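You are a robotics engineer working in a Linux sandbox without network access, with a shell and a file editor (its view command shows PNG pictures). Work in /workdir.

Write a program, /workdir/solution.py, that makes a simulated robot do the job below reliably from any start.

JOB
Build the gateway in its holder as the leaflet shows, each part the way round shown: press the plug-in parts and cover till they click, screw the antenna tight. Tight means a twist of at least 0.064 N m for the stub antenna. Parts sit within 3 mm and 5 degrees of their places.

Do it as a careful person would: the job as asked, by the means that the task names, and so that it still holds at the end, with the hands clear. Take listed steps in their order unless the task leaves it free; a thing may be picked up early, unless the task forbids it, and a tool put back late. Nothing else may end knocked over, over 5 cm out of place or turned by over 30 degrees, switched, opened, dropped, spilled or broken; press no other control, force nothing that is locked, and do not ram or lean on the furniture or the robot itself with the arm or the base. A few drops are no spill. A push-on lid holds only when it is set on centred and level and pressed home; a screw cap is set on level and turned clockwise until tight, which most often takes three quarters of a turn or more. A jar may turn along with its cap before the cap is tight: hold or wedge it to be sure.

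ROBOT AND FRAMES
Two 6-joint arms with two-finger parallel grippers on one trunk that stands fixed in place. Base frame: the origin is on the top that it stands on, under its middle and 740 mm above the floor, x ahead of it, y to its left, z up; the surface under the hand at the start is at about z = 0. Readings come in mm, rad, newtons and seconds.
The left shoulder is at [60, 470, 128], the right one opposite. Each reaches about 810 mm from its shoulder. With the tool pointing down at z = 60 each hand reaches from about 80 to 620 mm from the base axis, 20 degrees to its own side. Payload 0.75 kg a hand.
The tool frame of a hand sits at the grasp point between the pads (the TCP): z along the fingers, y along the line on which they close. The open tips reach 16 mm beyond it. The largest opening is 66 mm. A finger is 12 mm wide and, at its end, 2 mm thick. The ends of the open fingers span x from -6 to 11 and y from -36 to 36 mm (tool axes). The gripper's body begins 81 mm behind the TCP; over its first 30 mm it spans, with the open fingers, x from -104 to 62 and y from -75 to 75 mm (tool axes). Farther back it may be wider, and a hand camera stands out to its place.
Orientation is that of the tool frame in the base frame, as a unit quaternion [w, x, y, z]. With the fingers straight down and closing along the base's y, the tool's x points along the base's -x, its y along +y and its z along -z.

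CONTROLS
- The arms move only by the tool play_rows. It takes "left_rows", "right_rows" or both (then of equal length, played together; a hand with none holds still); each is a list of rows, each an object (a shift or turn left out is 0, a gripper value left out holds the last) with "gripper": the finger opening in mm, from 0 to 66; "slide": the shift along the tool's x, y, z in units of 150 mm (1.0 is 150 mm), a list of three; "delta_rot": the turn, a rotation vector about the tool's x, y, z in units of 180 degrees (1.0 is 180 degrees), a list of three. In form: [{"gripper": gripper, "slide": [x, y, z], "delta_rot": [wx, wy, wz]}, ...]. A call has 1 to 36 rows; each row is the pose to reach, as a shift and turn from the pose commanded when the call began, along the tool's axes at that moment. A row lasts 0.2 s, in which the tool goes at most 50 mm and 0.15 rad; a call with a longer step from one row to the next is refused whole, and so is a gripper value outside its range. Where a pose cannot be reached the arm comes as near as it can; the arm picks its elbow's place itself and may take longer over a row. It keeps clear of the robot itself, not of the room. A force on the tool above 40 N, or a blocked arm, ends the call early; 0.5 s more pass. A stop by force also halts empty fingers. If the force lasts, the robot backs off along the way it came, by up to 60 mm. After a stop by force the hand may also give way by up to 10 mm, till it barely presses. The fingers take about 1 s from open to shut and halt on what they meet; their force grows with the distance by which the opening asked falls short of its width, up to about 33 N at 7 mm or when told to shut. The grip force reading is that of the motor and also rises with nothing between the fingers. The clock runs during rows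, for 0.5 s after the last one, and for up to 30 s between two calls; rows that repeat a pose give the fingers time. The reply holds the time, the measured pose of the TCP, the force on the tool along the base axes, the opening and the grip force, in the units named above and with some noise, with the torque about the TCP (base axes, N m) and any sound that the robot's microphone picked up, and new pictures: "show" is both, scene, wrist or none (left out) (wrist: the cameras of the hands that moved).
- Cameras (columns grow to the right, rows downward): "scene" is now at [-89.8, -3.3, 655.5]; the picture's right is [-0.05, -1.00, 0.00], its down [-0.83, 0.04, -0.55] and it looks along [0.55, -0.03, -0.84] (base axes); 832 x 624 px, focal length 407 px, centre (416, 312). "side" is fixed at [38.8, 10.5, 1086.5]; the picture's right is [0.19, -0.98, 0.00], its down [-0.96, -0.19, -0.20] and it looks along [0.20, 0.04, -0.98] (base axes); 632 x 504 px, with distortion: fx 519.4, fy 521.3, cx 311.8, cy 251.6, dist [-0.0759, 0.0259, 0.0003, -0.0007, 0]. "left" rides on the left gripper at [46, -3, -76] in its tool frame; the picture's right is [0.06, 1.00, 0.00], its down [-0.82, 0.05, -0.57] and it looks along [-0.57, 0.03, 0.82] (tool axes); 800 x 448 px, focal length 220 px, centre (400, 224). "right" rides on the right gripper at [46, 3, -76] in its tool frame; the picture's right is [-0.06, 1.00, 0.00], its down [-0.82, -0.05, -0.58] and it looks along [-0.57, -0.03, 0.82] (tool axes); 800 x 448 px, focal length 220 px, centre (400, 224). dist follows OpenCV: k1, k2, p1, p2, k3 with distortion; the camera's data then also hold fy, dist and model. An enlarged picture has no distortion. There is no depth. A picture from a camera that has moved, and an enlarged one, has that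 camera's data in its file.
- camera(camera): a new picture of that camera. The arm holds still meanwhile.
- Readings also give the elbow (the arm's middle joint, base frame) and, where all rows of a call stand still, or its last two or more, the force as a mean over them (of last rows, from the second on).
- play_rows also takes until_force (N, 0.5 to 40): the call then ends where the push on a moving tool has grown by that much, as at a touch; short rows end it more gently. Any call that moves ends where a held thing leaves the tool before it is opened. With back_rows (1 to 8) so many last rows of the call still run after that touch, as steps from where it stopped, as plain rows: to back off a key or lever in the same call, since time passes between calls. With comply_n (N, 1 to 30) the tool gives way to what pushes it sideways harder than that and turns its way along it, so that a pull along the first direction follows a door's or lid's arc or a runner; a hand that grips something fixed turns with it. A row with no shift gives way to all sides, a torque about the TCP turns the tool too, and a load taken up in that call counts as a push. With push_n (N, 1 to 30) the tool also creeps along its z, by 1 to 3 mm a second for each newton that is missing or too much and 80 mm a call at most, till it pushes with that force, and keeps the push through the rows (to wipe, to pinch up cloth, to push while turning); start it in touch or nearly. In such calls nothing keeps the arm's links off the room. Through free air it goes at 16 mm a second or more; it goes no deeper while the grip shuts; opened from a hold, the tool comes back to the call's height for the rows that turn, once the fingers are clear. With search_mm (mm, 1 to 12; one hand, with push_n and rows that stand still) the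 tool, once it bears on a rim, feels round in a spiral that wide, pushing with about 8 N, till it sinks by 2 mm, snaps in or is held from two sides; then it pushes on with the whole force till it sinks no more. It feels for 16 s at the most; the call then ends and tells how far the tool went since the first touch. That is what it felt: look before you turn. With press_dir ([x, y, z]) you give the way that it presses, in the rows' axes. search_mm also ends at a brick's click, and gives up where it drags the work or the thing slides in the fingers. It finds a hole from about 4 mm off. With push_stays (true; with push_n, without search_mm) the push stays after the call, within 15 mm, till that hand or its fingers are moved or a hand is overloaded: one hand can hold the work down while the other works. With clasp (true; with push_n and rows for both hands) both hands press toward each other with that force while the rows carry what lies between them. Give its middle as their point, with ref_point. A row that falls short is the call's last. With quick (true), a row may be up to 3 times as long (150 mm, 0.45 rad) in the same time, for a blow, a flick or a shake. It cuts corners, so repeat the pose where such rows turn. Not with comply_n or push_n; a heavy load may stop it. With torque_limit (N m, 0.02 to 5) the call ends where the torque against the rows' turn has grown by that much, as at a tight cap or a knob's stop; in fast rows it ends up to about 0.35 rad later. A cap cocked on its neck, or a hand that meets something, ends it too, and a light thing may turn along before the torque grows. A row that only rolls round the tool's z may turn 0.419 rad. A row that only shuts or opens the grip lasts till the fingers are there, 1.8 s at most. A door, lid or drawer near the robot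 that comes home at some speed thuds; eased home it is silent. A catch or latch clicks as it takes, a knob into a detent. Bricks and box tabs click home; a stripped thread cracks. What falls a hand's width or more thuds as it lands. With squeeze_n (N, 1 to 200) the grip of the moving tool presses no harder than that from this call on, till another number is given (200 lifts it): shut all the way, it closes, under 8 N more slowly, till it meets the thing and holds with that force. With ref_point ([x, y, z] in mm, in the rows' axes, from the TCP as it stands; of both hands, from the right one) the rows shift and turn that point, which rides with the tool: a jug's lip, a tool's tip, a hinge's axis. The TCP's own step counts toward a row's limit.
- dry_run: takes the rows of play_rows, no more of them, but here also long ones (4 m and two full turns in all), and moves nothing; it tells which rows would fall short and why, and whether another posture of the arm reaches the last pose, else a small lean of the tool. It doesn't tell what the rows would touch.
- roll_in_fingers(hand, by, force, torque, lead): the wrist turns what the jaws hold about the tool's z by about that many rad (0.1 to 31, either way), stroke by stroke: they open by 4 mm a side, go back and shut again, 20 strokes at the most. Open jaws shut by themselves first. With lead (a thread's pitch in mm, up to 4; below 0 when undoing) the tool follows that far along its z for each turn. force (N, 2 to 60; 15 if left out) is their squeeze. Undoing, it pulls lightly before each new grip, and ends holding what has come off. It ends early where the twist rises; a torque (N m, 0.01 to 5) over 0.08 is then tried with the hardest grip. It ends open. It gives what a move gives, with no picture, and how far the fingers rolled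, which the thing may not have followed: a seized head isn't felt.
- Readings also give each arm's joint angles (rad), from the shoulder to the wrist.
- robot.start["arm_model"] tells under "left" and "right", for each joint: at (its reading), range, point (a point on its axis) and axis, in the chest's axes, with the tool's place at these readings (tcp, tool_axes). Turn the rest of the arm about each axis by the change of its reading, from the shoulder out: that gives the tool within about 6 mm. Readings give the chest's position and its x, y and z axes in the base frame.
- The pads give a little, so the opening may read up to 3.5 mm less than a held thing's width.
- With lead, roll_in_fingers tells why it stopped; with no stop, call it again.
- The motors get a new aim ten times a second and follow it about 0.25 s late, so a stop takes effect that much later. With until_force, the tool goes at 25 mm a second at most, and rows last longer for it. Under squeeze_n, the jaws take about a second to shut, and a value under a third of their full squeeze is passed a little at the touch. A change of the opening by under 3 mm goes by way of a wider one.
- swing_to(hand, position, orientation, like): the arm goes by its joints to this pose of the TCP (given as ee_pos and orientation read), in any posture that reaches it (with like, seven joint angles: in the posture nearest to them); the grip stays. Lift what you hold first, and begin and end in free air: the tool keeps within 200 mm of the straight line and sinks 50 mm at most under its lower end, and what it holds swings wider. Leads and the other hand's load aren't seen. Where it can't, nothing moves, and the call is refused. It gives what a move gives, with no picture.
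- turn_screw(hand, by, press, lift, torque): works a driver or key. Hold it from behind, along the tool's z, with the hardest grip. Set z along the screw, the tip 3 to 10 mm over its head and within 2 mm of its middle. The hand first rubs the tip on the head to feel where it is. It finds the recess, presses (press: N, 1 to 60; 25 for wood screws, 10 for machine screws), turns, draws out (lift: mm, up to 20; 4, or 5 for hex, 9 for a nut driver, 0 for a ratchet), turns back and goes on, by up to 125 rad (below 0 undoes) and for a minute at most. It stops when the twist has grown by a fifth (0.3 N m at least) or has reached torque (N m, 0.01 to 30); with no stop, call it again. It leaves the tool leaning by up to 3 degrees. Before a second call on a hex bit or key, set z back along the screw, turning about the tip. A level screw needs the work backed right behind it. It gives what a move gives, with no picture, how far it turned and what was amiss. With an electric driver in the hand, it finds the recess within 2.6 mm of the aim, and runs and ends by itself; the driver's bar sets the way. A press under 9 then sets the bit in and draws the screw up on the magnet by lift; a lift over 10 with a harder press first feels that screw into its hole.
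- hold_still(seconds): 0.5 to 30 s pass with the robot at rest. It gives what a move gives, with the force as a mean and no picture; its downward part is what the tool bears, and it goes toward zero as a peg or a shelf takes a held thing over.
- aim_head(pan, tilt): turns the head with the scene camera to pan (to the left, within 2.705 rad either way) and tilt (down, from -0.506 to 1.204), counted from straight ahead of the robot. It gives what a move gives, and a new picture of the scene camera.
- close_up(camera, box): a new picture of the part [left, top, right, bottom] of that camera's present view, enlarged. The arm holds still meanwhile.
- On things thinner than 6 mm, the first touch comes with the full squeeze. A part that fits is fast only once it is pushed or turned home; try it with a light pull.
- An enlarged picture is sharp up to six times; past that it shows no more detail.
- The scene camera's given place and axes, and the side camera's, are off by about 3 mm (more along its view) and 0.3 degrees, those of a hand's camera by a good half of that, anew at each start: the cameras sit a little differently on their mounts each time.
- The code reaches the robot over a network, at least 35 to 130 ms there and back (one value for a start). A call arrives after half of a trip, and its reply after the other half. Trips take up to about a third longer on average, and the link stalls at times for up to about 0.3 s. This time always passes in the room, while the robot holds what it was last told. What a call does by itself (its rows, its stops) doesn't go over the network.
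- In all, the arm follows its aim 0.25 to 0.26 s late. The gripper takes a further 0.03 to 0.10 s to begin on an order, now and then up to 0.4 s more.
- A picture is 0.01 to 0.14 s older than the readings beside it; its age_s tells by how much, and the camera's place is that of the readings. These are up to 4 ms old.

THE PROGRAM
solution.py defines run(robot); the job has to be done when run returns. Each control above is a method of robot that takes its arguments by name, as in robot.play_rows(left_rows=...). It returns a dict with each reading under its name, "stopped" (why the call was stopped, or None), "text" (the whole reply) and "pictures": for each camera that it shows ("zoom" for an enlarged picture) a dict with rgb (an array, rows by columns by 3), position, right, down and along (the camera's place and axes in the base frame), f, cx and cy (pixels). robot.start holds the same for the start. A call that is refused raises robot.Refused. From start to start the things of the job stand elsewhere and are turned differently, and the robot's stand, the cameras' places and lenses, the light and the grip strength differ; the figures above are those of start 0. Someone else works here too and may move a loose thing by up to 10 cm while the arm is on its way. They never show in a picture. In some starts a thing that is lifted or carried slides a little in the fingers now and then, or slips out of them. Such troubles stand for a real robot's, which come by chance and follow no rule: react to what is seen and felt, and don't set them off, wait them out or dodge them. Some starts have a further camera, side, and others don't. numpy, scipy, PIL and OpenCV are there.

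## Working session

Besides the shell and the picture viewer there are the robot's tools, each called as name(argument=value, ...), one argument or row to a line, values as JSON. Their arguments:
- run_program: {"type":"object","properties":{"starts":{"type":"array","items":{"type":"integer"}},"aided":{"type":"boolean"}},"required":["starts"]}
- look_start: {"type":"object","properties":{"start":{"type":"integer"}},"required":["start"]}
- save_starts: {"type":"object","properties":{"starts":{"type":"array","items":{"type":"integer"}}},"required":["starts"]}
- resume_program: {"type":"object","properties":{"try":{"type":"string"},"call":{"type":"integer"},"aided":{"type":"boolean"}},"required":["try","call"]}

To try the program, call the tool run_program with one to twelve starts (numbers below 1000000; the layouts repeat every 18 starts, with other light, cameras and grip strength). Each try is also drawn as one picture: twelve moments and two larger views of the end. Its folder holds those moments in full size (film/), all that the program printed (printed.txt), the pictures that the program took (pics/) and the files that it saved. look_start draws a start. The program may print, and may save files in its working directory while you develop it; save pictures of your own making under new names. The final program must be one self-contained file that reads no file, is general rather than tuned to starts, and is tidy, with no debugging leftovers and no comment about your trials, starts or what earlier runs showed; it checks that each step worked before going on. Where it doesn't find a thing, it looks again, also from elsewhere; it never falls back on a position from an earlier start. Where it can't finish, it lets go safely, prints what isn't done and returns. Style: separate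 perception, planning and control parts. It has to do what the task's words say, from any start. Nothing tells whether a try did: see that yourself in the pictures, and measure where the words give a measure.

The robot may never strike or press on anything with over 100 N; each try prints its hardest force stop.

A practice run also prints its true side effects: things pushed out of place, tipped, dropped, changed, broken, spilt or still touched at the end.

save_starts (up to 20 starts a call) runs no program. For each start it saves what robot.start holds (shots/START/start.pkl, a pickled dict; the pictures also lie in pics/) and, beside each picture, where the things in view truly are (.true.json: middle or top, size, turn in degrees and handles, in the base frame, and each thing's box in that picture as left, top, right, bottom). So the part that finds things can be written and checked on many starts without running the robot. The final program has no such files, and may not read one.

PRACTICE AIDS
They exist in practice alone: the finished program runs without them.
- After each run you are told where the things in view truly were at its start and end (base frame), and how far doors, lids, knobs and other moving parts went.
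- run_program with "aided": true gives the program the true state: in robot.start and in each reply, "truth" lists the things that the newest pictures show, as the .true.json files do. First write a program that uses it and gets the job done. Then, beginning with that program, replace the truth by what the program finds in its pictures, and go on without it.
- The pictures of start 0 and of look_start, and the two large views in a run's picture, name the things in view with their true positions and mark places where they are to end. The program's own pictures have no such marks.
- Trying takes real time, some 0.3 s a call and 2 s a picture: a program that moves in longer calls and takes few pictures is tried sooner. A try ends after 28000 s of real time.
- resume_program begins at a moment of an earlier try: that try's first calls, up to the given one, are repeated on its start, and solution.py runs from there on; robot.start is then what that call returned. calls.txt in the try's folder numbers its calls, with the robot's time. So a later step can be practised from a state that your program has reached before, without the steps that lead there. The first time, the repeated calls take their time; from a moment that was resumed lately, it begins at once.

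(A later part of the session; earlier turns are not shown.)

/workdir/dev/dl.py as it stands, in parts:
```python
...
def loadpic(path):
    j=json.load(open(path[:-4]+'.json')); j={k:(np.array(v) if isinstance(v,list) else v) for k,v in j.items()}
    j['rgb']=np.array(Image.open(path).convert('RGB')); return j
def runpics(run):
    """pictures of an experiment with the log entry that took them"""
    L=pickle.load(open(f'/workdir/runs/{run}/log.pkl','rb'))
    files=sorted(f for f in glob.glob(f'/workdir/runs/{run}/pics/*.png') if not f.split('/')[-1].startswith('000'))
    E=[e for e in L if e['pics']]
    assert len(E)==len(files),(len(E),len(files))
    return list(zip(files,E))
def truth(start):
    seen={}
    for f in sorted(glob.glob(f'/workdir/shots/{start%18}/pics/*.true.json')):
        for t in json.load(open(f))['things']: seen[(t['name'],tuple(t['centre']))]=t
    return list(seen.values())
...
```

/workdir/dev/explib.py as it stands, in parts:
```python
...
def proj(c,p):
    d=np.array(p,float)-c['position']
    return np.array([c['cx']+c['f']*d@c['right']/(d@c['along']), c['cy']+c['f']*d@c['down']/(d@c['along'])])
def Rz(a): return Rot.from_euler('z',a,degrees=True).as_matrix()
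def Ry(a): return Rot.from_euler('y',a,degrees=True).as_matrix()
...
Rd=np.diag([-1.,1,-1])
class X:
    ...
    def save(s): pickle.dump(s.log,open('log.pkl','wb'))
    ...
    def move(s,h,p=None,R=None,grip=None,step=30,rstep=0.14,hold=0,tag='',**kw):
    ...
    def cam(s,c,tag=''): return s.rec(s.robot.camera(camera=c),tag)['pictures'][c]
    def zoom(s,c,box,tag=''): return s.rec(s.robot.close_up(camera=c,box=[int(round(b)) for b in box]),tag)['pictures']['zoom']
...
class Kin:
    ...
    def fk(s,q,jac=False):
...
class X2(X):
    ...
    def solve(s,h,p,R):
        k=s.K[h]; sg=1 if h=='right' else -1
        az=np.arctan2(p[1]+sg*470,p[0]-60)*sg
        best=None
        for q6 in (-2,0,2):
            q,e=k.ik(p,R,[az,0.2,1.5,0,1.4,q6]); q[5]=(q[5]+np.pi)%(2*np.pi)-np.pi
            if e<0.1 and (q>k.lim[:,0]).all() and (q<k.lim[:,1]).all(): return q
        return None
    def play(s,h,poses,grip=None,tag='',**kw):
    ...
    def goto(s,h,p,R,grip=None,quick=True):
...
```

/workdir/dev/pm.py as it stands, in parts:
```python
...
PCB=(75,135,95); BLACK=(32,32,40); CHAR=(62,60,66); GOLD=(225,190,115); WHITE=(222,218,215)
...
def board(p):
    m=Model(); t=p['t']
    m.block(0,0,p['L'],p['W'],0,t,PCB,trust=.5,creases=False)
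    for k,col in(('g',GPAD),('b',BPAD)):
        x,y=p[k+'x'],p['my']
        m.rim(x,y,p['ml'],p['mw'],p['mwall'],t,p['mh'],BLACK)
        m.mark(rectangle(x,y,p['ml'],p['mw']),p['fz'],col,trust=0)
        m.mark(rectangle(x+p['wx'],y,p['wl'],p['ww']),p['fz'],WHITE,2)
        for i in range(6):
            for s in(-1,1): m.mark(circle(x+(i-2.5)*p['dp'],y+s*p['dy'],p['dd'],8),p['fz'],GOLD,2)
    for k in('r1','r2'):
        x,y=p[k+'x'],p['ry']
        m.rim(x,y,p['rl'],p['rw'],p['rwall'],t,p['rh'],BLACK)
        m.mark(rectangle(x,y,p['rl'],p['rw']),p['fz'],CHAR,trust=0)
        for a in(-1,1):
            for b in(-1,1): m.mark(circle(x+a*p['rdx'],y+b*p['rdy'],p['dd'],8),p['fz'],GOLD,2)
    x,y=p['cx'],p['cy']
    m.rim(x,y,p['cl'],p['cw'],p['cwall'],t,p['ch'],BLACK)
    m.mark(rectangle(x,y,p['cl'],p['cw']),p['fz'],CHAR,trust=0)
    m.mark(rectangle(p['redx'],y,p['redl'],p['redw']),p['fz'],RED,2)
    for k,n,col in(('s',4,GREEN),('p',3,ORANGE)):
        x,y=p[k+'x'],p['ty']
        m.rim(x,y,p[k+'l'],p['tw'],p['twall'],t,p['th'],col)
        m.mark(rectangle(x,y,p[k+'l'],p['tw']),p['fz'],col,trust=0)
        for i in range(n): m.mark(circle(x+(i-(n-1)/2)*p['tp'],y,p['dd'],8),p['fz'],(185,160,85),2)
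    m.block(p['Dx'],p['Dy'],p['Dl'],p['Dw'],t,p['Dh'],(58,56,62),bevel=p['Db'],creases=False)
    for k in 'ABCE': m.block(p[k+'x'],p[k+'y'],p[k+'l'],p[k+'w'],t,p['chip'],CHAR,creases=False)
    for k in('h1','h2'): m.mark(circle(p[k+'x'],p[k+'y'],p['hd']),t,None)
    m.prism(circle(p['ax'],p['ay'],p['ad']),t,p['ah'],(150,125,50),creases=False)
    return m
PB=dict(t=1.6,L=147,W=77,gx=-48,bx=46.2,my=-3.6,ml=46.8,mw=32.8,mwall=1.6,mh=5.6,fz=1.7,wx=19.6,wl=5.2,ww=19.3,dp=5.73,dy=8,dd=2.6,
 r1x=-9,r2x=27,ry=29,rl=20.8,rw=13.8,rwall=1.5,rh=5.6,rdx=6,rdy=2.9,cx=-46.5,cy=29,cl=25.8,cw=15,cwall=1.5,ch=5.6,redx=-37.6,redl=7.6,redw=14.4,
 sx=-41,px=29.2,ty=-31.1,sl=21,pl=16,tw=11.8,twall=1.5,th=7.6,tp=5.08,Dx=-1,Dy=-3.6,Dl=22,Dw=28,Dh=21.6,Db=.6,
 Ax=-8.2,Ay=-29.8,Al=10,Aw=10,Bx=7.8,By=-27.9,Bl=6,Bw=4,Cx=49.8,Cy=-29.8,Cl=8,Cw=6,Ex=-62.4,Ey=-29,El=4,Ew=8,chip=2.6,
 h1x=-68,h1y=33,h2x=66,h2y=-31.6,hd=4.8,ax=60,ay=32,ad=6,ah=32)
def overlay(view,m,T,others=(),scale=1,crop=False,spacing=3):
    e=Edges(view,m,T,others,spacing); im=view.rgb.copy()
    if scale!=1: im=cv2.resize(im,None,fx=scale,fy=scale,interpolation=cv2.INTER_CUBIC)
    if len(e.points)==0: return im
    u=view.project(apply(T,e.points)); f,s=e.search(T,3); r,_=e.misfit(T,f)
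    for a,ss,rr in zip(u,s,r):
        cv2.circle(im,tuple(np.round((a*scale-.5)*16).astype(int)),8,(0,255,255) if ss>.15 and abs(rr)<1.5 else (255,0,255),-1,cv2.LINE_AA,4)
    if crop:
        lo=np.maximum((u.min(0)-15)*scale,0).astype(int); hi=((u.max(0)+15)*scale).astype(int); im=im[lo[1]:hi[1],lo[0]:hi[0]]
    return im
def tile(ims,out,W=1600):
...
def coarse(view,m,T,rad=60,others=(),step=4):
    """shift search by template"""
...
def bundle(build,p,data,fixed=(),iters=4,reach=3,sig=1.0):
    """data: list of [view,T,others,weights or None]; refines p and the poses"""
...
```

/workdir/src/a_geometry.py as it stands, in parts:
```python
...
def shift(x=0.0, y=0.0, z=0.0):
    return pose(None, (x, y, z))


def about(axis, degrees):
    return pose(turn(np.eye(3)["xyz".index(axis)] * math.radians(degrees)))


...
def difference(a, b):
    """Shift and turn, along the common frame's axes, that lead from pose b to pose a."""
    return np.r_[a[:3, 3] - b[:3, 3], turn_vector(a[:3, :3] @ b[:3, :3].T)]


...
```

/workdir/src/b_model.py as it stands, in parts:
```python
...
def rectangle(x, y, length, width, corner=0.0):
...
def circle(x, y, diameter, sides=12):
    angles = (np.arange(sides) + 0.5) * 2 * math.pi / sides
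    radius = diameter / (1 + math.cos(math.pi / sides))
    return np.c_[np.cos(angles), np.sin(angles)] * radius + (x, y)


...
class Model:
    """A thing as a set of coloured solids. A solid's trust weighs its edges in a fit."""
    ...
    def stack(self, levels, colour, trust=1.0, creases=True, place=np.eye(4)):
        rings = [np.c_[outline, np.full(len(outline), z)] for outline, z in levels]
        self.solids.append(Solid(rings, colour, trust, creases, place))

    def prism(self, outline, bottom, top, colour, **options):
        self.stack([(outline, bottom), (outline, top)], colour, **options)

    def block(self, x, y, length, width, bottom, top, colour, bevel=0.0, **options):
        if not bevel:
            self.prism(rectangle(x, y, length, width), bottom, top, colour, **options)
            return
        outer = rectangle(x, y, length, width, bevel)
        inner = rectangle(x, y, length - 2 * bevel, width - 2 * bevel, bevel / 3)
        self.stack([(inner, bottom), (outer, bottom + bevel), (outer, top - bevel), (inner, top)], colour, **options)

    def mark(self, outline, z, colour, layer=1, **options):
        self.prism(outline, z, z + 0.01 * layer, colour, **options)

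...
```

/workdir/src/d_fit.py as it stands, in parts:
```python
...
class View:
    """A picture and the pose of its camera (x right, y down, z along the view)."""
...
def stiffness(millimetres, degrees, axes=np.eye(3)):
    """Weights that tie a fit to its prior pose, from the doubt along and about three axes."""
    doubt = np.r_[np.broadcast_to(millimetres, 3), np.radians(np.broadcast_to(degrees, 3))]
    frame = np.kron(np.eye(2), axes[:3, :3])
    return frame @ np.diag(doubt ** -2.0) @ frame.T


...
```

View /workdir/view/a.png

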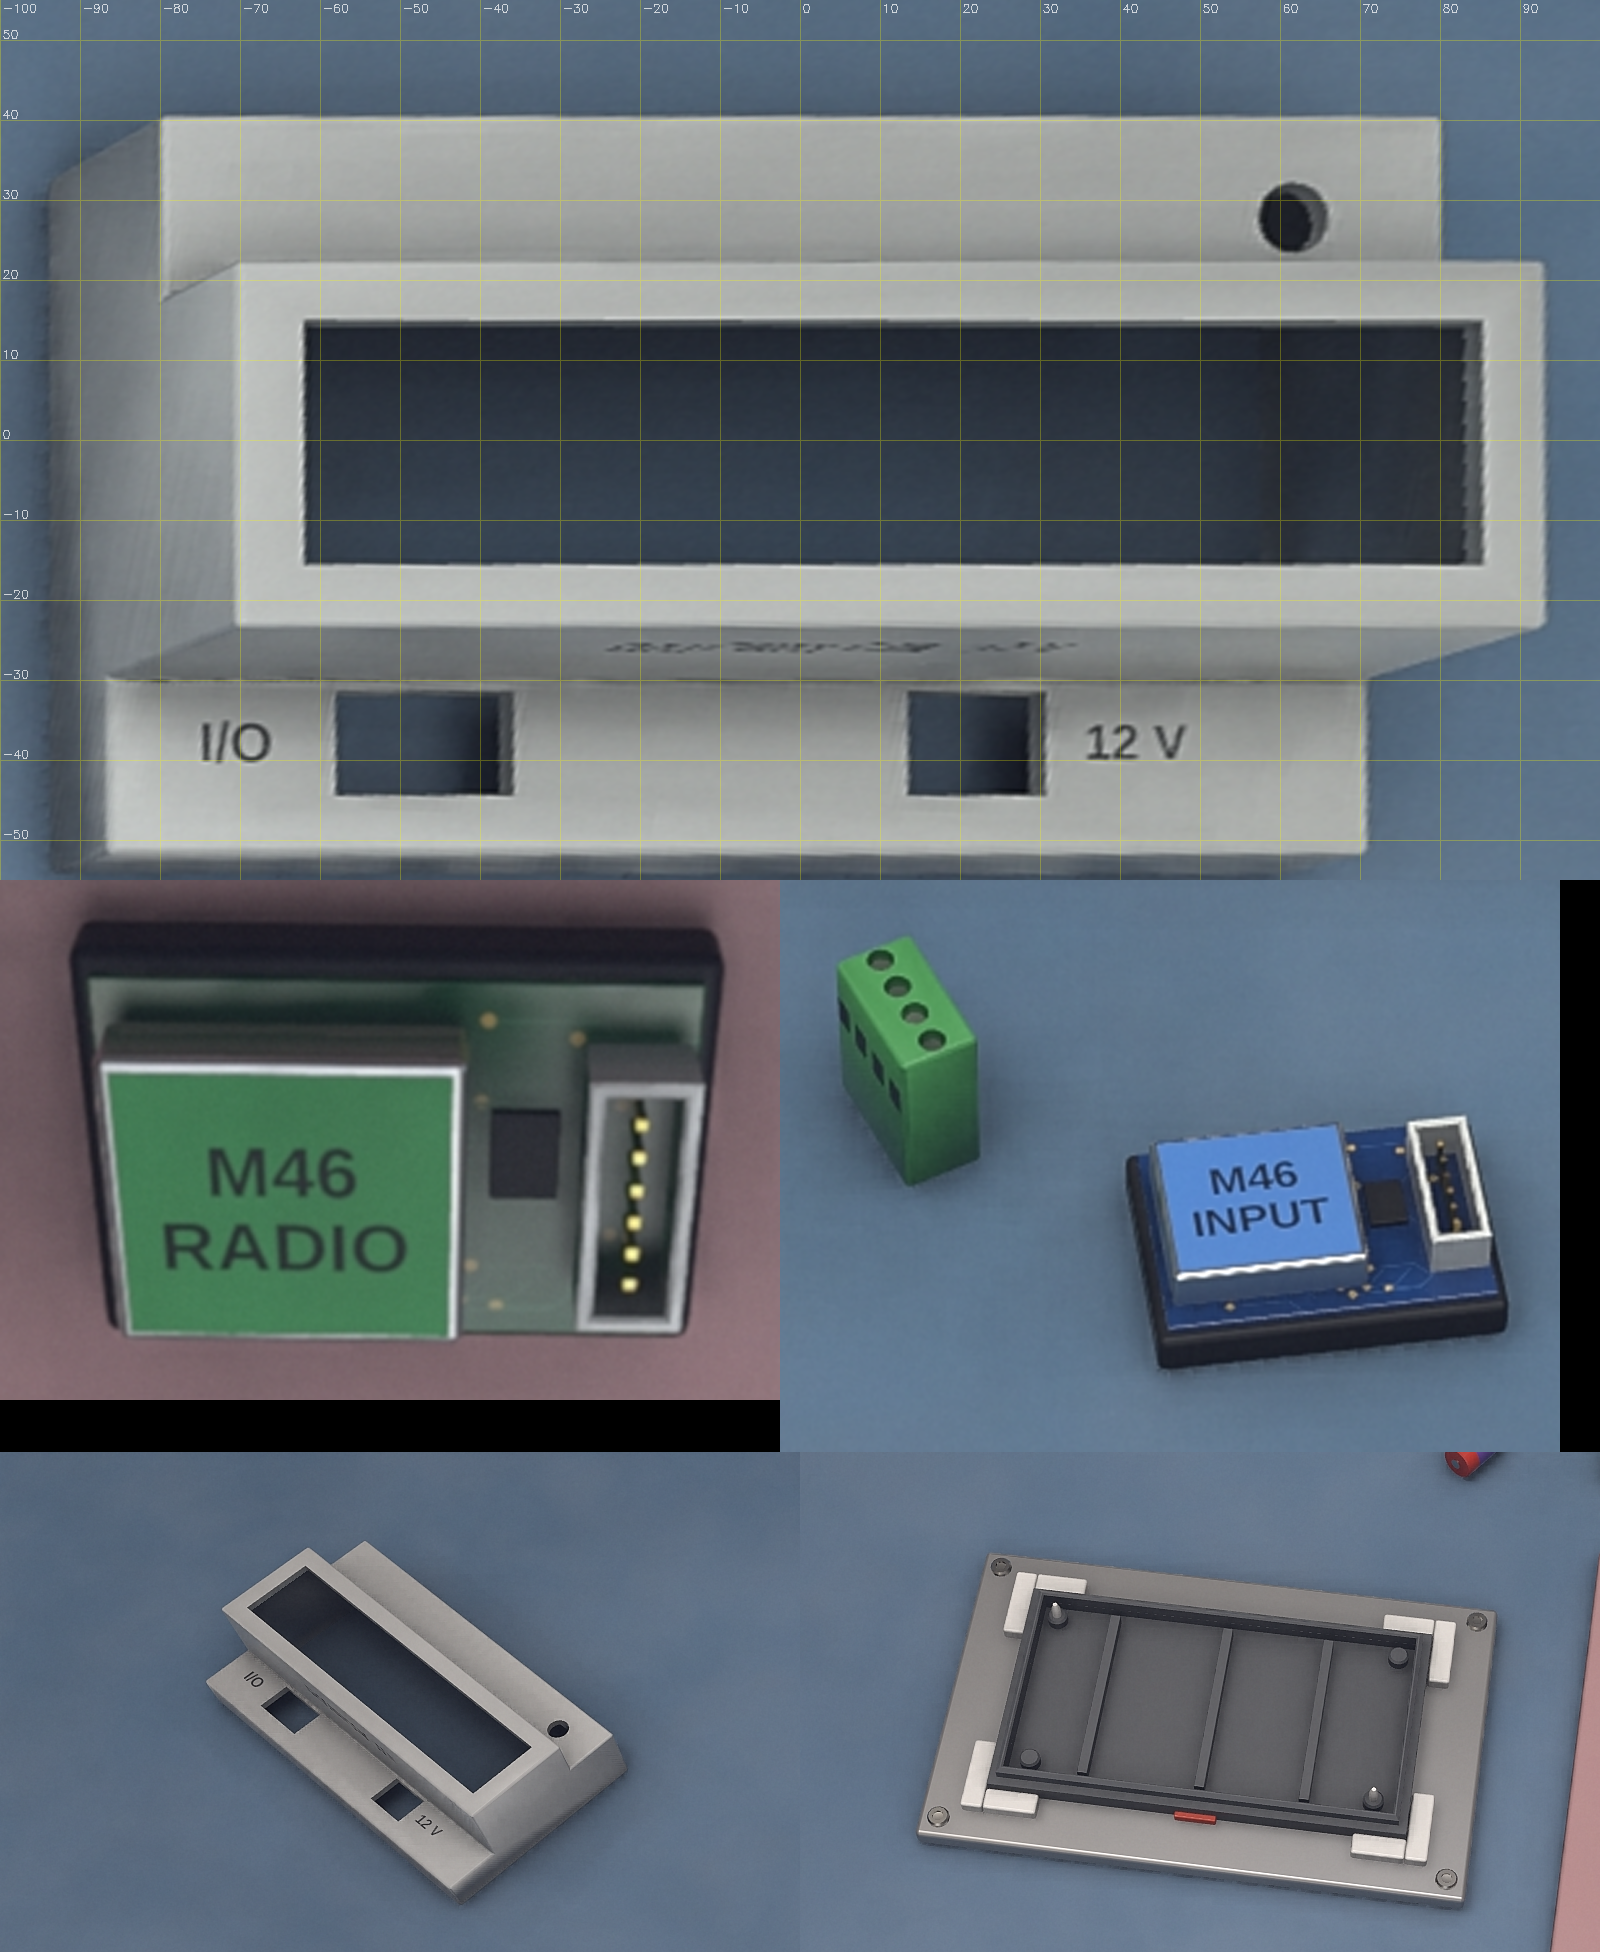

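```bash
cd /workdir/dev; python3 - <<'EOF'
s=open('pm.py').read()
s=s.replace("m.block(0,0,p['L'],p['W'],0,t,PCB,trust=.5,creases=False)","m.block(p['X'],p['Y'],p['L'],p['W'],0,t,PCB,trust=.5,creases=False)")
s=s.replace("m.block(p[k+'x'],p[k+'y'],p[k+'l'],p[k+'w'],t,p['chip'],CHAR,creases=False)","m.mark(rectangle(p[k+'x'],p[k+'y'],p[k+'l'],p[k+'w']),p['chip'],CHAR)")
s=s.replace("def overlay(",'''PB.update(X=0,Y=0,chip=1.8,gx=-47,bx=47,my=-3.5,mh=3.4,r1x=-8,r2x=28,rh=3.9,ch=3.9,cx=-45,redx=-36.5,sx=-40,px=30,ty=-31,th=7,Dx=0,Dy=-3,Dh=20,h1x=-67.5,h2x=66,ax=61,ah=29,Ax=-7.3,Bx=8.7,Cx=50.7,Ex=-61.5)
LIGHT=(190,190,188); PLATE=(150,150,148); SLATE=(88,92,98); NYLON=(222,224,218)
def cover(p):
    m=Model(); L=p['L']; h=p['hw']/2; W=p['W']/2
    m.block(0,p['hy'],L,2*h,0,p['H'],LIGHT)
    m.block(0,(-W-h+p['hy'])/2,L,W-h+p['hy'],0,p['fh'],LIGHT)
    m.block(0,(W+h+p['hy'])/2,L,W-h-p['hy'],0,p['bh'],LIGHT)
    m.mark(rectangle(0,p['hy'],p['gl'],p['gw']),p['H'],(50,58,72))
    m.mark(rectangle(p['sx'],p['ty'],p['sl'],p['tw']),p['fh'],(55,65,80))
    m.mark(rectangle(p['px'],p['ty'],p['pl'],p['tw']),p['fh'],(55,65,80))
    m.mark(circle(p['ax'],p['ay'],p['ad']),p['bh'],(45,45,52))
    return m
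PC=dict(L=160,W=90,hw=45,hy=0,H=38,fh=11.5,bh=23,gl=145,gw=30,sx=-40,px=30,ty=-31,sl=22.5,pl=17.5,tw=13,ax=61,ay=32.5,ad=8.5)
def holder(p):
    m=Model()
    m.block(0,0,p['L'],p['W'],0,p['H'],PLATE,bevel=p['pb'],creases=False)
    for a in(-1,1):
        for b in(-1,1):
            m.block(a*p['x1'],b*p['y1'],p['t'],p['l1'],p['H'],p['gh'],NYLON,bevel=p['gb'],creases=False)
            m.block(a*p['x2'],b*p['y2'],p['l2'],p['t'],p['H'],p['gh'],NYLON,bevel=p['gb'],creases=False)
            m.prism(circle(a*p['sx'],b*p['sy'],p['sd']),p['H'],p['sh'],(105,105,102),creases=False,trust=.4)
    m.block(p['hx'],p['hy'],p['hl'],p['hw'],p['H'],p['fz'],SLATE,creases=False)
    m.rim(p['hx'],p['hy'],p['il'],p['iw'],(p['hl']-p['il'])/2,p['fz'],p['lz'],SLATE)
    m.rim(p['hx'],p['hy'],p['il'],p['iw'],p['lw'],p['lz'],p['tz'],SLATE)
    m.block(p['rx'],p['ry'],p['rl'],p['rw'],p['H'],p['rz'],(180,62,52),creases=False)
    for k in('a','b'):
        m.prism(circle(p[k+'x'],p[k+'y'],p['bd']),p['fz'],p['bz'],SLATE)
        m.stack([(circle(p[k+'x'],p[k+'y'],p['pd']),p['bz']),(circle(p[k+'x'],p[k+'y'],p['pd']),p['pz']),(circle(p[k+'x'],p[k+'y'],p['pe']),p['pt'])],(150,150,152),creases=False)
    for k in('c','d'): m.prism(circle(p[k+'x'],p[k+'y'],p['bd']),p['fz'],p['bz'],SLATE)
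    return m
PH=dict(L=206,W=130,H=8,pb=.7,x1=84.5,y1=39.3,t=8,l1=28,x2=70.3,y2=49.4,l2=20,gh=12,gb=.5,sx=96,sy=57.5,sd=8,sh=8.6,hx=0,hy=0,hl=160,hw=90,fz=10,il=149,iw=79,lz=16,lw=2,tz=19,
 rx=0,ry=-46,rl=16,rw=2,rz=12,ax=-67.5,ay=33,bx=66,by=-31.5,cx=67.5,cy=33,dx=-66,dy=-31.5,bd=7.5,bz=14,pd=3.8,pz=18,pe=1.5,pt=24)
def module(p,kind=0):
    m=Model(); pcb,lab=(((60,110,75),(70,150,85)),((35,55,110),(85,140,215)))[kind]
    m.block(0,0,p['L'],p['W'],0,p['H'],(38,36,44),bevel=p['b'],creases=False)
    m.mark(rectangle(0,0,p['pl'],p['pw']),p['H'],pcb,trust=.7)
    m.block(p['cx'],0,p['cl'],p['cw'],p['H'],p['ch'],(165,170,178),creases=False,trust=.4)
    m.mark(rectangle(p['cx'],0,p['ll'],p['lw']),p['ch'],lab)
    m.rim(p['hx'],0,p['hl'],p['hw'],p['wall'],p['H'],p['hh'],(195,195,198))
    m.block(p['ix'],p['iy'],p['il'],p['iw'],p['H'],p['ih'],(45,43,50),creases=False)
    return m
PM=dict(L=46,W=32,H=6,b=.6,pl=43.5,pw=29,cx=-8,cl=25,cw=24,ch=12,ll=23.8,lw=22.8,hx=16.5,hl=5.5,hw=18,wall=1,hh=14,ix=8.5,iy=3,il=5,iw=7,ih=7)
def relay(p):
    m=Model(); m.block(0,0,p['L'],p['W'],0,p['H'],YEL,bevel=p['b'])
    for s in(-1,1): m.mark(rectangle(s*p['x'],0,p['l'],p['w']),p['H'],(48,44,42))
    return m
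PR=dict(L=20,W=13,H=16,b=.4,x=6.5,l=2,w=8.4)
FRONT=about('x',90)
def terminal(p,n):
    m=Model(); col=GREEN if n==4 else ORANGE
    m.block(0,0,p['L'],p['W'],0,p['H'],col,bevel=p['b'])
    for i in range(n):
        x=(i-(n-1)/2)*p['pitch']
        m.mark(circle(x,p['sy'],p['sd']),p['H'],(45,50,42))
        m.mark(rectangle(x,p['wz'],p['wl'],p['wh']),p['W']/2,(35,40,35),place=FRONT)
    return m
PS=dict(L=20.3,W=11,H=25,b=.4,pitch=5.08,sy=0,sd=3.6,wz=17,wl=3.2,wh=3.6); PP=dict(PS,L=15.2)
ALONG=about('y',90)
def cell(p):
    m=Model(); r=p['D']/2
    m.prism(circle(-r,0,p['D'],24),-p['L']/2,p['x'],PURP,place=ALONG)
    m.prism(circle(-r,0,p['D'],24),p['x'],p['e'],(190,62,58),place=ALONG)
    return m
PE=dict(L=25,D=14,x=6.5,e=12.5)
def antenna(p):
    m=Model()
    m.prism(circle(0,0,p['nd'],20),0,p['nh'],(185,125,65),creases=False)
    m.stack([(circle(0,0,p['d'],20),p['nh']),(circle(0,0,p['d1'],20),p['h1']),(circle(0,0,p['d2'],20),p['h2']),(circle(0,0,p['d3'],20),p['H'])],(45,43,48),creases=False)
    return m
PA=dict(nd=11,nh=9,d=12,d1=11.5,h1=50,d2=9,h2=56,d3=4,H=58)
def Ttruth(t): return shift(*t['centre'][:2],t['foot_top_z'][0])@about('z',t['yaw'])
def overlay(''')
open('pm.py','w').write(s)
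EOF
cat > t3.py <<'EOF'
from pm import *
def gather(name,m,items,z0=None,minscore=.35,rad=80):
    data=[]
    for st,f in items:
        t=[t for t in truth(st) if t['name']==name][0]
        v=View(loadpic(f)); T=Ttruth(t)
        if z0 is not None: T[2,3]=z0
        T1=coarse(v,m,T,rad)
        ft=Fit(m,[(v,[])],T1,stiffness(15,5),(16,10,6,4,3))
        print(f[8:],round(ft.score,2),difference(ft.pose,T)*[1,1,1,57.3,57.3,57.3])
        if ft.score>minscore: data.append([v,ft.pose,[]])
    return data
def Z(st,run,sel):
    fs=sorted(glob.glob(f'../runs/{run}/pics/*zoom.png')); return [(st,fs[i]) for i in sel]
if __name__=='__main__':
    p,data=pickle.load(open('board.pkl','rb'))
    for d in data: d[1]=d[1]@shift(-.9,-.1,0)
    p=bundle(board,PB,data,fixed=('gx','t','bx','my','fz'),iters=4); pickle.dump((p,data),open('board2.pkl','wb'))
    ims=[]
    data=gather('gateway cover',cover(PC),Z(0,'006_start0',[6,17,18,19,20])+Z(11,'006_start11',[6,17,18,19,20])+Z(7,'004_start7',[6]))
    p=bundle(cover,PC,data,fixed=('L','H'),iters=4); ims+=[overlay(d[0],cover(p),d[1],crop=True,scale=1.3) for d in (data[0],data[2],data[5])]
    data=gather('gateway housing',holder(PH),Z(0,'006_start0',[10,21,22,23,24])+Z(11,'006_start11',[10,21,22,23,24]),0)
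    p=bundle(holder,PH,data,fixed=('H','hl'),iters=5); ims+=[overlay(d[0],holder(p),d[1],crop=True,scale=1.3) for d in (data[0],data[1],data[3],data[7])]
    pickle.dump((p,data),open('holder.pkl','wb'))
    tile(ims,'../view/a.png')
EOF
python3 t3.py
```

```text
0 score 0.739 0.66 step 0.86
1 score 0.794 0.7 step 0.86
2 score 0.79 0.7 step 0.84
3 score 0.802 0.71 step 0.84
L=146.77(±0.08), W=76.74, ml=46.34, mw=32.27, mwall=2.04, mh=3.33, wx=19.68, wl=5.33, ww=19.38, dp=5.71, dy=8.00, dd=2.40, r1x=-7.96, r2x=28.00, ry=28.96, rl=20.46, rw=13.41, rwall=1.82, rh=3.89(±0.07), rdx=6.00, rdy=2.88, cx=-44.99, cy=29.09, cl=25.42(±0.07), cw=14.89(±0.07), cwall=1.97, ch=3.93(±0.11), redx=-36.40, redl=8.20(±0.07), redw=14.13(±0.10), sx=-39.92, px=30.00, ty=-30.95, sl=20.75(±0.13), pl=15.47(±0.11), tw=11.20(±0.10), twall=1.83, th=6.98(±0.08), tp=5.07, Dx=0.05, Dy=-2.97, Dl=22.03(±0.08), Dw=27.96(±0.08), Dh=19.98(±0.14), Db=0.65(±0.12), Ax=-7.30(±1.00), Ay=-29.80(±1.00), Al=10.00(±1.00), Aw=10.00(±1.00), Bx=8.70(±1.00), By=-27.90(±1.00), Bl=6.00(±1.00), Bw=4.00(±1.00), Cx=50.70(±1.00), Cy=-29.80(±1.00), Cl=8.00(±1.00), Cw=6.00(±1.00), Ex=-61.50(±1.00), Ey=-29.00(±1.00), El=4.00(±1.00), Ew=8.00(±1.00), chip=1.80(±1.00), h1x=-67.40(±0.09), h1y=32.91(±0.10), h2x=65.79(±0.11), h2y=-31.62(±0.10), hd=4.40(±0.10), ax=60.91(±0.07), ay=31.98(±0.07), ad=5.79(±0.09), ah=28.83(±0.20), X=0.25, Y=0.16
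006_start0/pics/010_zoom.png 0.76 [ 3.09 -2.82 -9.47  0.67  0.16 -0.02]
006_start0/pics/042_zoom.png 0.93 [ 3.49 -8.26  1.59 -1.52 -2.22  1.64]
006_start0/pics/045_zoom.png 0.76 [ 0.55 -9.06  2.44 -1.7  -2.19  1.67]
006_start0/pics/049_zoom.png 0.91 [  1.17 -12.02   2.31  -1.48  -1.84   1.66]
006_start0/pics/052_zoom.png 0.75 [  4.07 -10.92   0.9   -1.47  -1.9    1.67]
006_start11/pics/010_zoom.png 0.83 [-3.51  2.64  3.25 -0.33 -0.58  0.08]
006_start11/pics/041_zoom.png 0.93 [-3.79  8.33 -3.18  3.06  1.32 -1.96]
006_start11/pics/044_zoom.png 0.73 [-0.67  5.42 -4.8   2.38  0.61 -2.03]
006_start11/pics/048_zoom.png 0.89 [ 1.24  8.81 -3.77  2.43  1.14 -2.07]
006_start11/pics/051_zoom.png 0.46 [-23.12 -21.61  -2.86   2.47   1.32  -1.88]
004_start7/pics/010_zoom.png 0.83 [ 4.78  5.07  1.44 -0.18 -0.83  0.24]
0 score 0.799 0.47 step 0.39
1 score 0.828 0.46 step 0.42
2 score 0.841 0.45 step 0.39
3 score 0.851 0.45 step 0.2
W=90.06, hw=45.16, hy=-0.33, fh=12.73, bh=23.85, gl=144.81(±0.07), gw=30.01, sx=-40.29, px=30.20, ty=-31.14, sl=22.67(±0.08), pl=17.53(±0.08), tw=13.27, ax=61.41(±0.06), ay=32.27, ad=8.73(±0.08)
006_start0/pics/014_zoom.png 0.72 [-0.93 -5.05 -0.37 -0.26  0.47 -0.05]
006_start0/pics/058_zoom.png 0.67 [ -0.51 -12.61   1.55  -3.03  -1.32   1.77]
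006_start0/pics/061_zoom.png 0.7 [ -3.38 -12.41   2.54  -2.12  -2.1    1.35]
006_start0/pics/065_zoom.png 0.66 [ -4.72 -15.75   2.32  -2.04  -0.58   1.52]
006_start0/pics/068_zoom.png 0.78 [ -1.51 -15.44   0.39  -2.44  -0.93   1.45]
006_start11/pics/014_zoom.png 0.75 [-7.17 -0.6   9.53  0.34  0.49  0.17]
006_start11/pics/057_zoom.png 0.66 [ 8.67 11.72 -1.01  2.09 -1.72 -1.24]
006_start11/pics/060_zoom.png 0.72 [ 8.22  5.93 -2.87  2.61 -1.08 -1.69]
006_start11/pics/064_zoom.png 0.63 [12.14  7.27 -1.08  2.9  -0.76 -1.65]
006_start11/pics/067_zoom.png 0.64 [ 10.99 -18.95  -3.33   2.91  -1.37  -1.63]
0 score 0.692 0.63 step 1.62
1 score 0.794 0.66 step 0.49
2 score 0.808 0.65 step 0.18
3 score 0.813 0.69 step 0.23
4 score 0.767 0.51 step 1.39
L=206.00(±1.00), W=130.00(±1.00), pb=0.70(±1.00), x1=84.44, y1=39.45, t=7.67, l1=27.74(±0.11), x2=69.93, y2=49.52, l2=19.38(±0.11), gh=13.36(±0.21), gb=0.69(±0.10), sx=96.69(±0.09), sy=57.76(±0.09), sd=8.52(±0.16), sh=8.68(±0.34), hx=0.02, hy=0.11, hw=89.62(±0.20), fz=10.97(±0.18), il=148.43(±0.06), iw=78.55(±0.07), lz=14.88(±0.17), lw=2.23, tz=19.43(±0.18), rx=-0.03(±0.13), ry=-46.12(±0.07), rl=15.71(±0.25), rw=2.01(±0.18), rz=11.68(±0.32), ax=-67.90(±0.10), ay=33.00(±0.11), bx=65.94(±0.10), by=-31.93(±0.10), cx=67.90(±0.12), cy=33.04(±0.12), dx=-65.78(±0.13), dy=-31.79(±0.13), bd=7.21(±0.13), bz=15.03(±0.28), pd=3.74(±0.28), pz=18.89(±0.81), pe=1.80(±0.41), pt=23.27(±0.52)
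```

View /workdir/view/a.png

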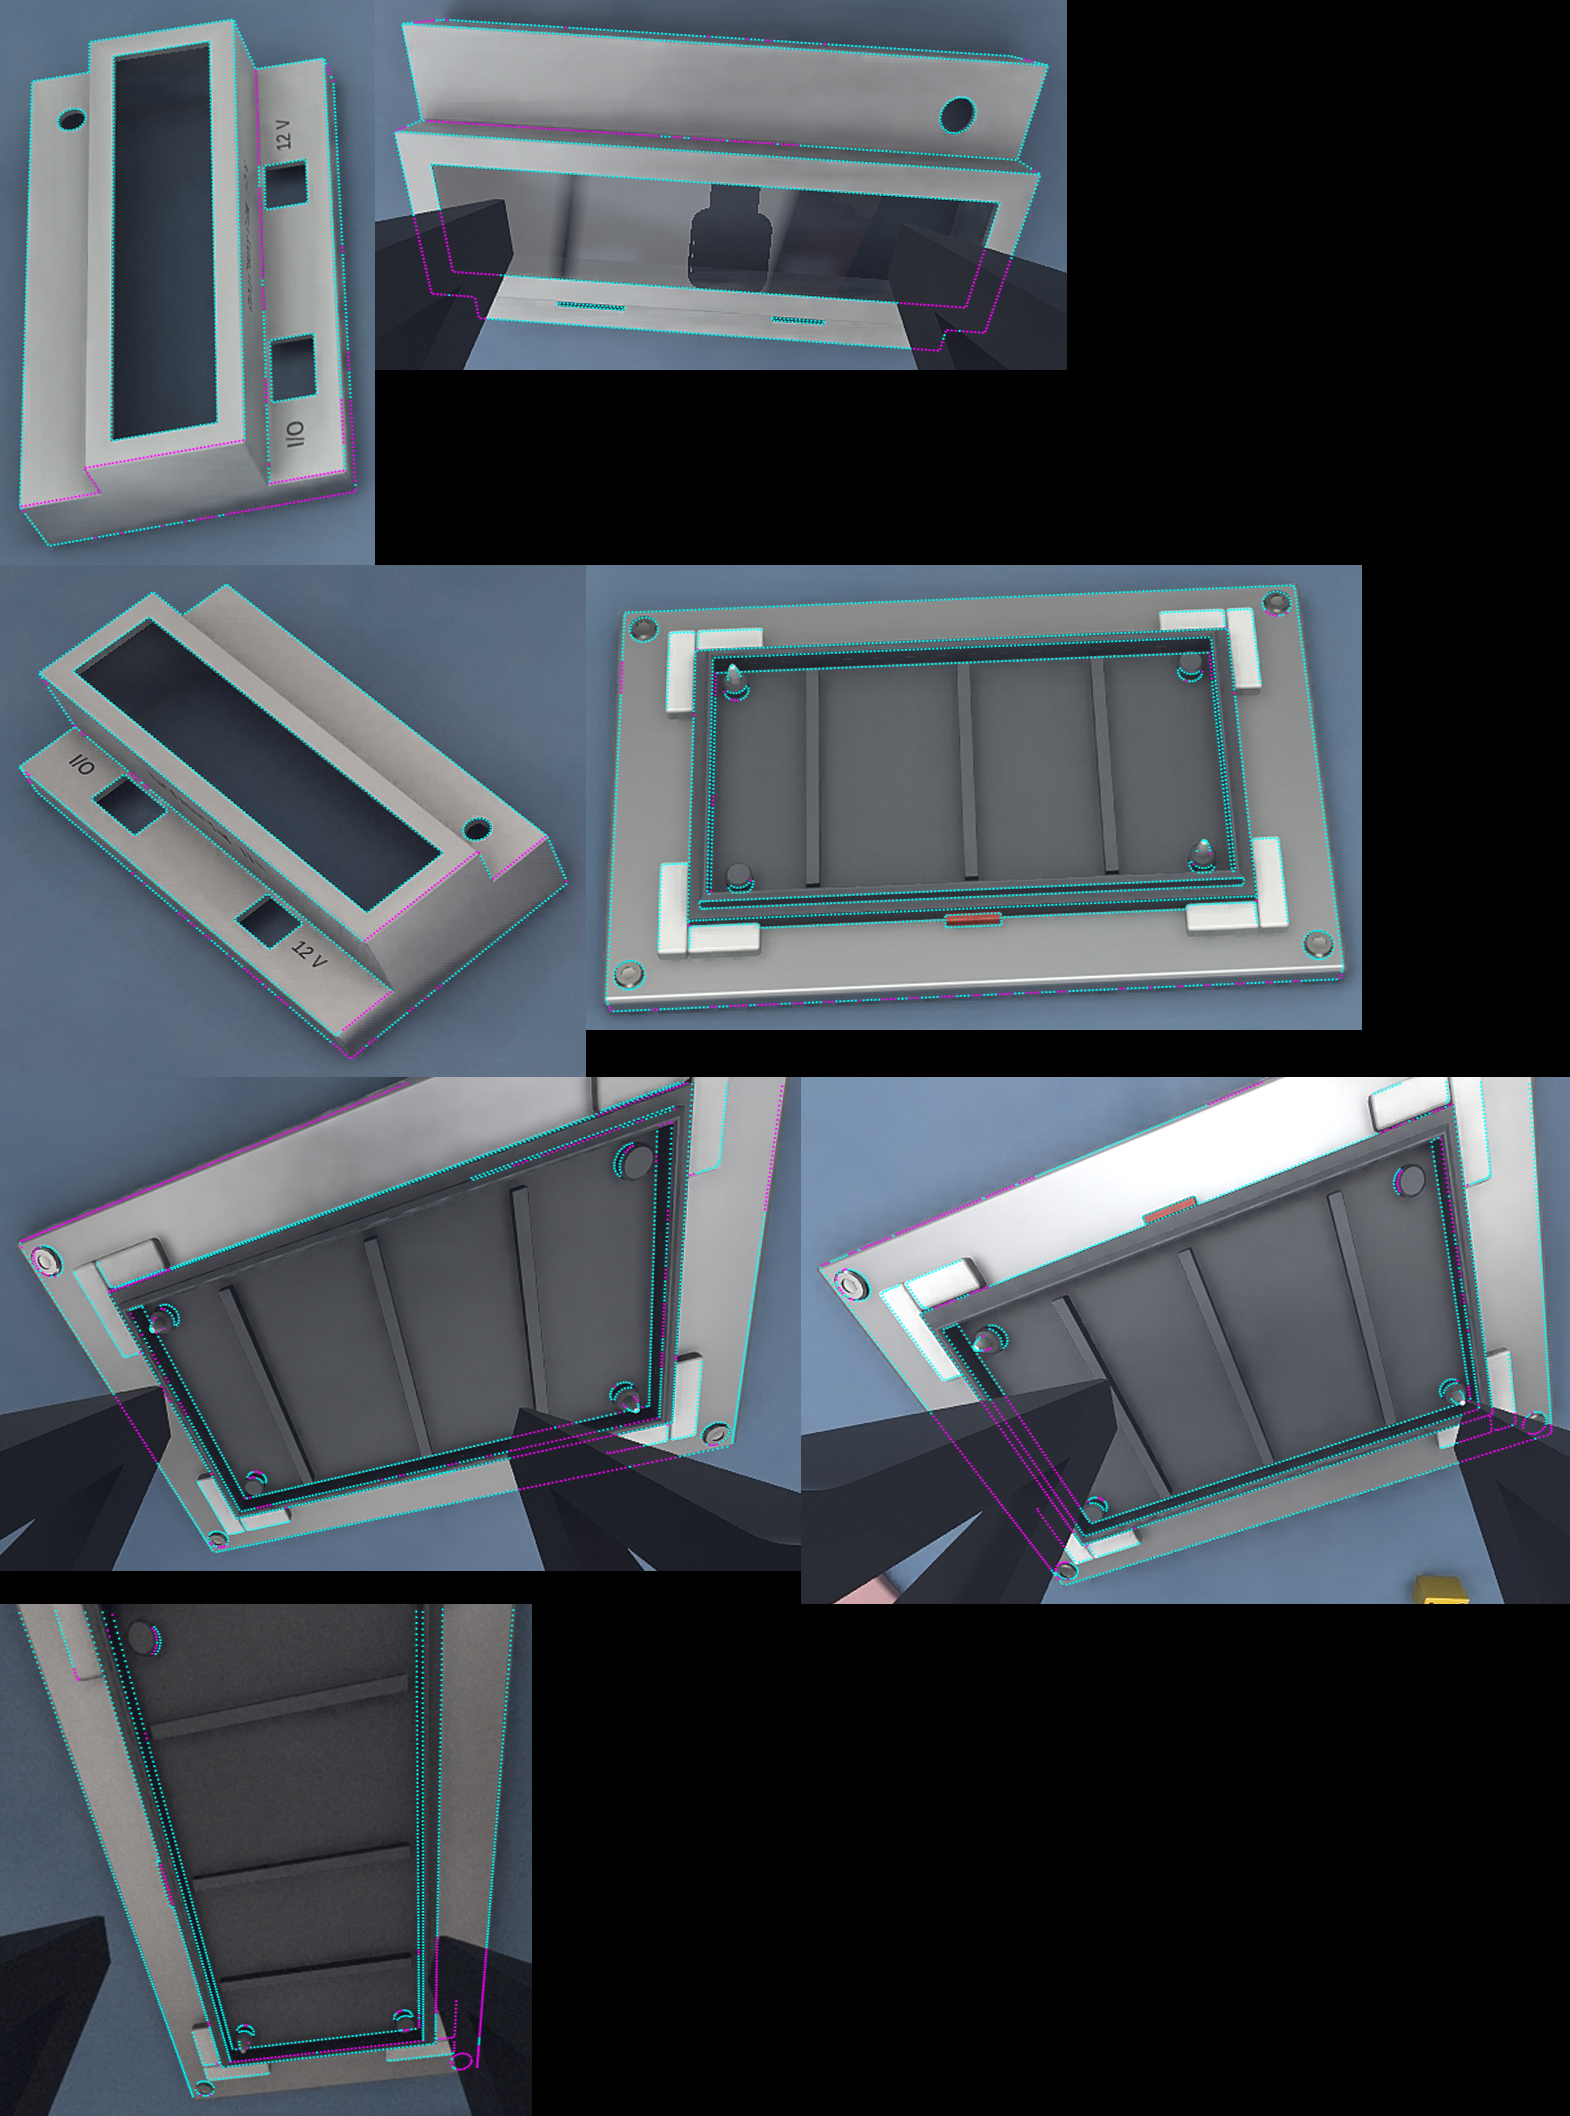

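```bash
cd /workdir; cat > dev/e4.py <<'EOF'
def run(robot):
    x=X2(robot); t0=time.time(); rng=np.random.default_rng(1)
    x.goto('right',[300,-480,200],Rd)
    T={t['name']:t for t in robot.start['truth']}
    x.goto('left',[300,480,120],Rz(180)@Rd@Ry(-10)) or x.goto('left',[300,480,120],Rz(120)@Rd)
    for g in (66,44,22,6):
        x.move('left',grip=g,hold=1); x.cam('left','fing'); x.zoom('left',[290,130,510,250],'fing')
    b=np.array(T['main board']['centre']); k=x.K['left']
    R=Rz(T['main board']['yaw']+180)@Rd
    x.goto('left',b+[0,0,100],R,grip=66)
    x.goto('left',b+[0,0,35],R)
    x.zoom('left',[330,90,463,165],'near'); x.zoom('left',[400,30,533,105],'near'); x.zoom('left',[280,120,413,195],'near'); x.zoom('left',[270,30,403,105],'near')
    def ident(h,p,R,n,tag):
        k=x.K[h]; x.goto(h,p,R); q0=x.solve(h,p,R); d=np.zeros(6); sg=np.ones(6)
        for i in range(n):
            sg=np.where(rng.random(6)<.22,-sg,sg); sg=np.where(np.abs(d)>.03,-np.sign(d),sg)
            d=d+sg*rng.choice([.002,.004,.008,.014],6)*[1,1,1.3,1.3,1.3,1.3]
            x.play(h,[k.fk(q0+d)],tag=tag)
            x.zoom(h,[200,0,600,224],tag)
    ident('left',b+[0,0,55],R,26,'id1')
    x.goto('left',b+[0,0,120],R); x.goto('left',[250,480,200],Rd)
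    hc=np.array(T['gateway housing']['centre'])
    x.goto('right',hc+[0,-20,120],Rd)
    ident('right',hc+[0,0,75],Rd,26,'id2')
    x.goto('right',hc+[0,-20,120],Rd)
    def views(h,t,dz,yaws,z,back=0):
        p=np.array(t['centre']); first=True
        for yw,tilt in yaws:
            R=Rz(t['yaw']+yw)@Rd@Ry(tilt); q=p-R[:,2]*dz-R[:,0]*back
            if x.solve(h,q,R) is None: print('skip',t['name'],yw); continue
            if first: x.goto(h,q+[0,0,50],R); first=False
            x.goto(h,q,R,grip=66)
            c=x.cam(h,t['name']); u=proj(c,p)
            a,b=400/z,224/z; uu=np.clip(u,[a,b],[800-a,448-b])
            x.zoom(h,[uu[0]-a,uu[1]-b,uu[0]+a,uu[1]+b],t['name'])
        x.goto(h,x.cmd[h][0]+[0,0,70],x.cmd[h][1])
    views('right',T['stub antenna'],50,[(30,-20),(150,-20)],2.2,0)
    views('right',T['power terminal'],35,[(60,-25),(150,-25),(240,-25)],3.5,0)
    x.goto('right',[300,-480,200],Rd)
    views('left',T['backup cell'],40,[(180,0),(250,0),(320,0),(30,0)],3.5,5)
    x.save(); print(time.time()-t0)
EOF
cat dev/explib.py dev/e4.py > solution.py
```

```text
(no output)
```

run_program(
  starts=[0],
  aided=true,
)

```text
start 0: the program ran to its end; ended at 106 s after 164 calls; force stops 0; side effects: none; picture: runs/008_start0/film.png
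truly, at the start (base frame, mm): main board middle [116.0, 268.0, 16.0], turned -177.0 degrees; radio module middle [247.0, -271.0, 13.0], turned 177.0 degrees; input module middle [424.0, -56.0, 7.0], turned -85.0 degrees; relay middle [458.0, -233.0, 8.0], turned 176.0 degrees; relay middle [411.0, 48.0, 8.0], turned 66.0 degrees; backup cell middle [413.0, 101.0, 7.0], turned 47.0 degrees; gateway cover middle [366.0, 261.0, 19.0], turned 9.0 degrees; signal terminal middle [449.0, -4.0, 13.0], turned -156.0 degrees; power terminal middle [150.0, -278.0, 13.0], turned 110.0 degrees; stub antenna middle [371.0, -360.0, 35.0], turned -92.0 degrees; gateway housing middle [279.0, 0.0, 16.0], turned -90.0 degrees; gateway leaflet middle [613.0, 55.0, 133.0], turned -96.0 degrees; kitting mat middle [299.0, -282.0, 8.0], turned -92.0 degrees
truly, at the end (base frame, mm): main board middle [116.0, 268.0, 16.0], turned -177.0 degrees; radio module middle [247.0, -271.0, 13.0], turned 177.0 degrees; input module middle [424.0, -56.0, 7.0], turned -85.0 degrees; relay middle [458.0, -233.0, 8.0], turned 176.0 degrees; relay middle [411.0, 48.0, 8.0], turned 66.0 degrees; backup cell middle [413.0, 101.0, 7.0], turned 47.0 degrees; gateway cover middle [366.0, 261.0, 19.0], turned 9.0 degrees; signal terminal middle [449.0, -4.0, 13.0], turned -156.0 degrees; power terminal middle [150.0, -278.0, 13.0], turned 110.0 degrees; stub antenna middle [371.0, -360.0, 35.0], turned -92.0 degrees; gateway housing middle [279.0, 0.0, 16.0], turned -90.0 degrees; gateway leaflet middle [613.0, 55.0, 133.0], turned -96.0 degrees; kitting mat middle [299.0, -282.0, 8.0], turned -92.0 degrees
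no ik [300, 480, 120]
169.4018998146057
```

```bash
cd /workdir/dev; cat > t1.py <<'EOF'
from pm import *
P=runpics('008_start0')
print([(f[-12:-4],e['tag']) for f,e in P if not e['tag'].startswith('id')])
tile([loadpic(f)['rgb'] for f,e in P if e['tag']=='near' or (e['tag']=='fing' and 'zoom' in f)],'../view/a.png')
EOF
python3 t1.py
```

```text
[('005_left', 'fing'), ('006_zoom', 'fing'), ('008_left', 'fing'), ('009_zoom', 'fing'), ('011_left', 'fing'), ('012_zoom', 'fing'), ('014_left', 'fing'), ('015_zoom', 'fing'), ('019_zoom', 'near'), ('020_zoom', 'near'), ('021_zoom', 'near'), ('022_zoom', 'near'), ('47_right', 'stub antenna'), ('148_zoom', 'stub antenna'), ('50_right', 'stub antenna'), ('151_zoom', 'stub antenna'), ('56_right', 'power terminal'), ('157_zoom', 'power terminal'), ('59_right', 'power terminal'), ('160_zoom', 'power terminal'), ('63_right', 'power terminal'), ('164_zoom', 'power terminal'), ('170_left', 'backup cell'), ('171_zoom', 'backup cell'), ('174_left', 'backup cell'), ('175_zoom', 'backup cell'), ('177_left', 'backup cell'), ('178_zoom', 'backup cell'), ('180_left', 'backup cell'), ('181_zoom', 'backup cell')]
```

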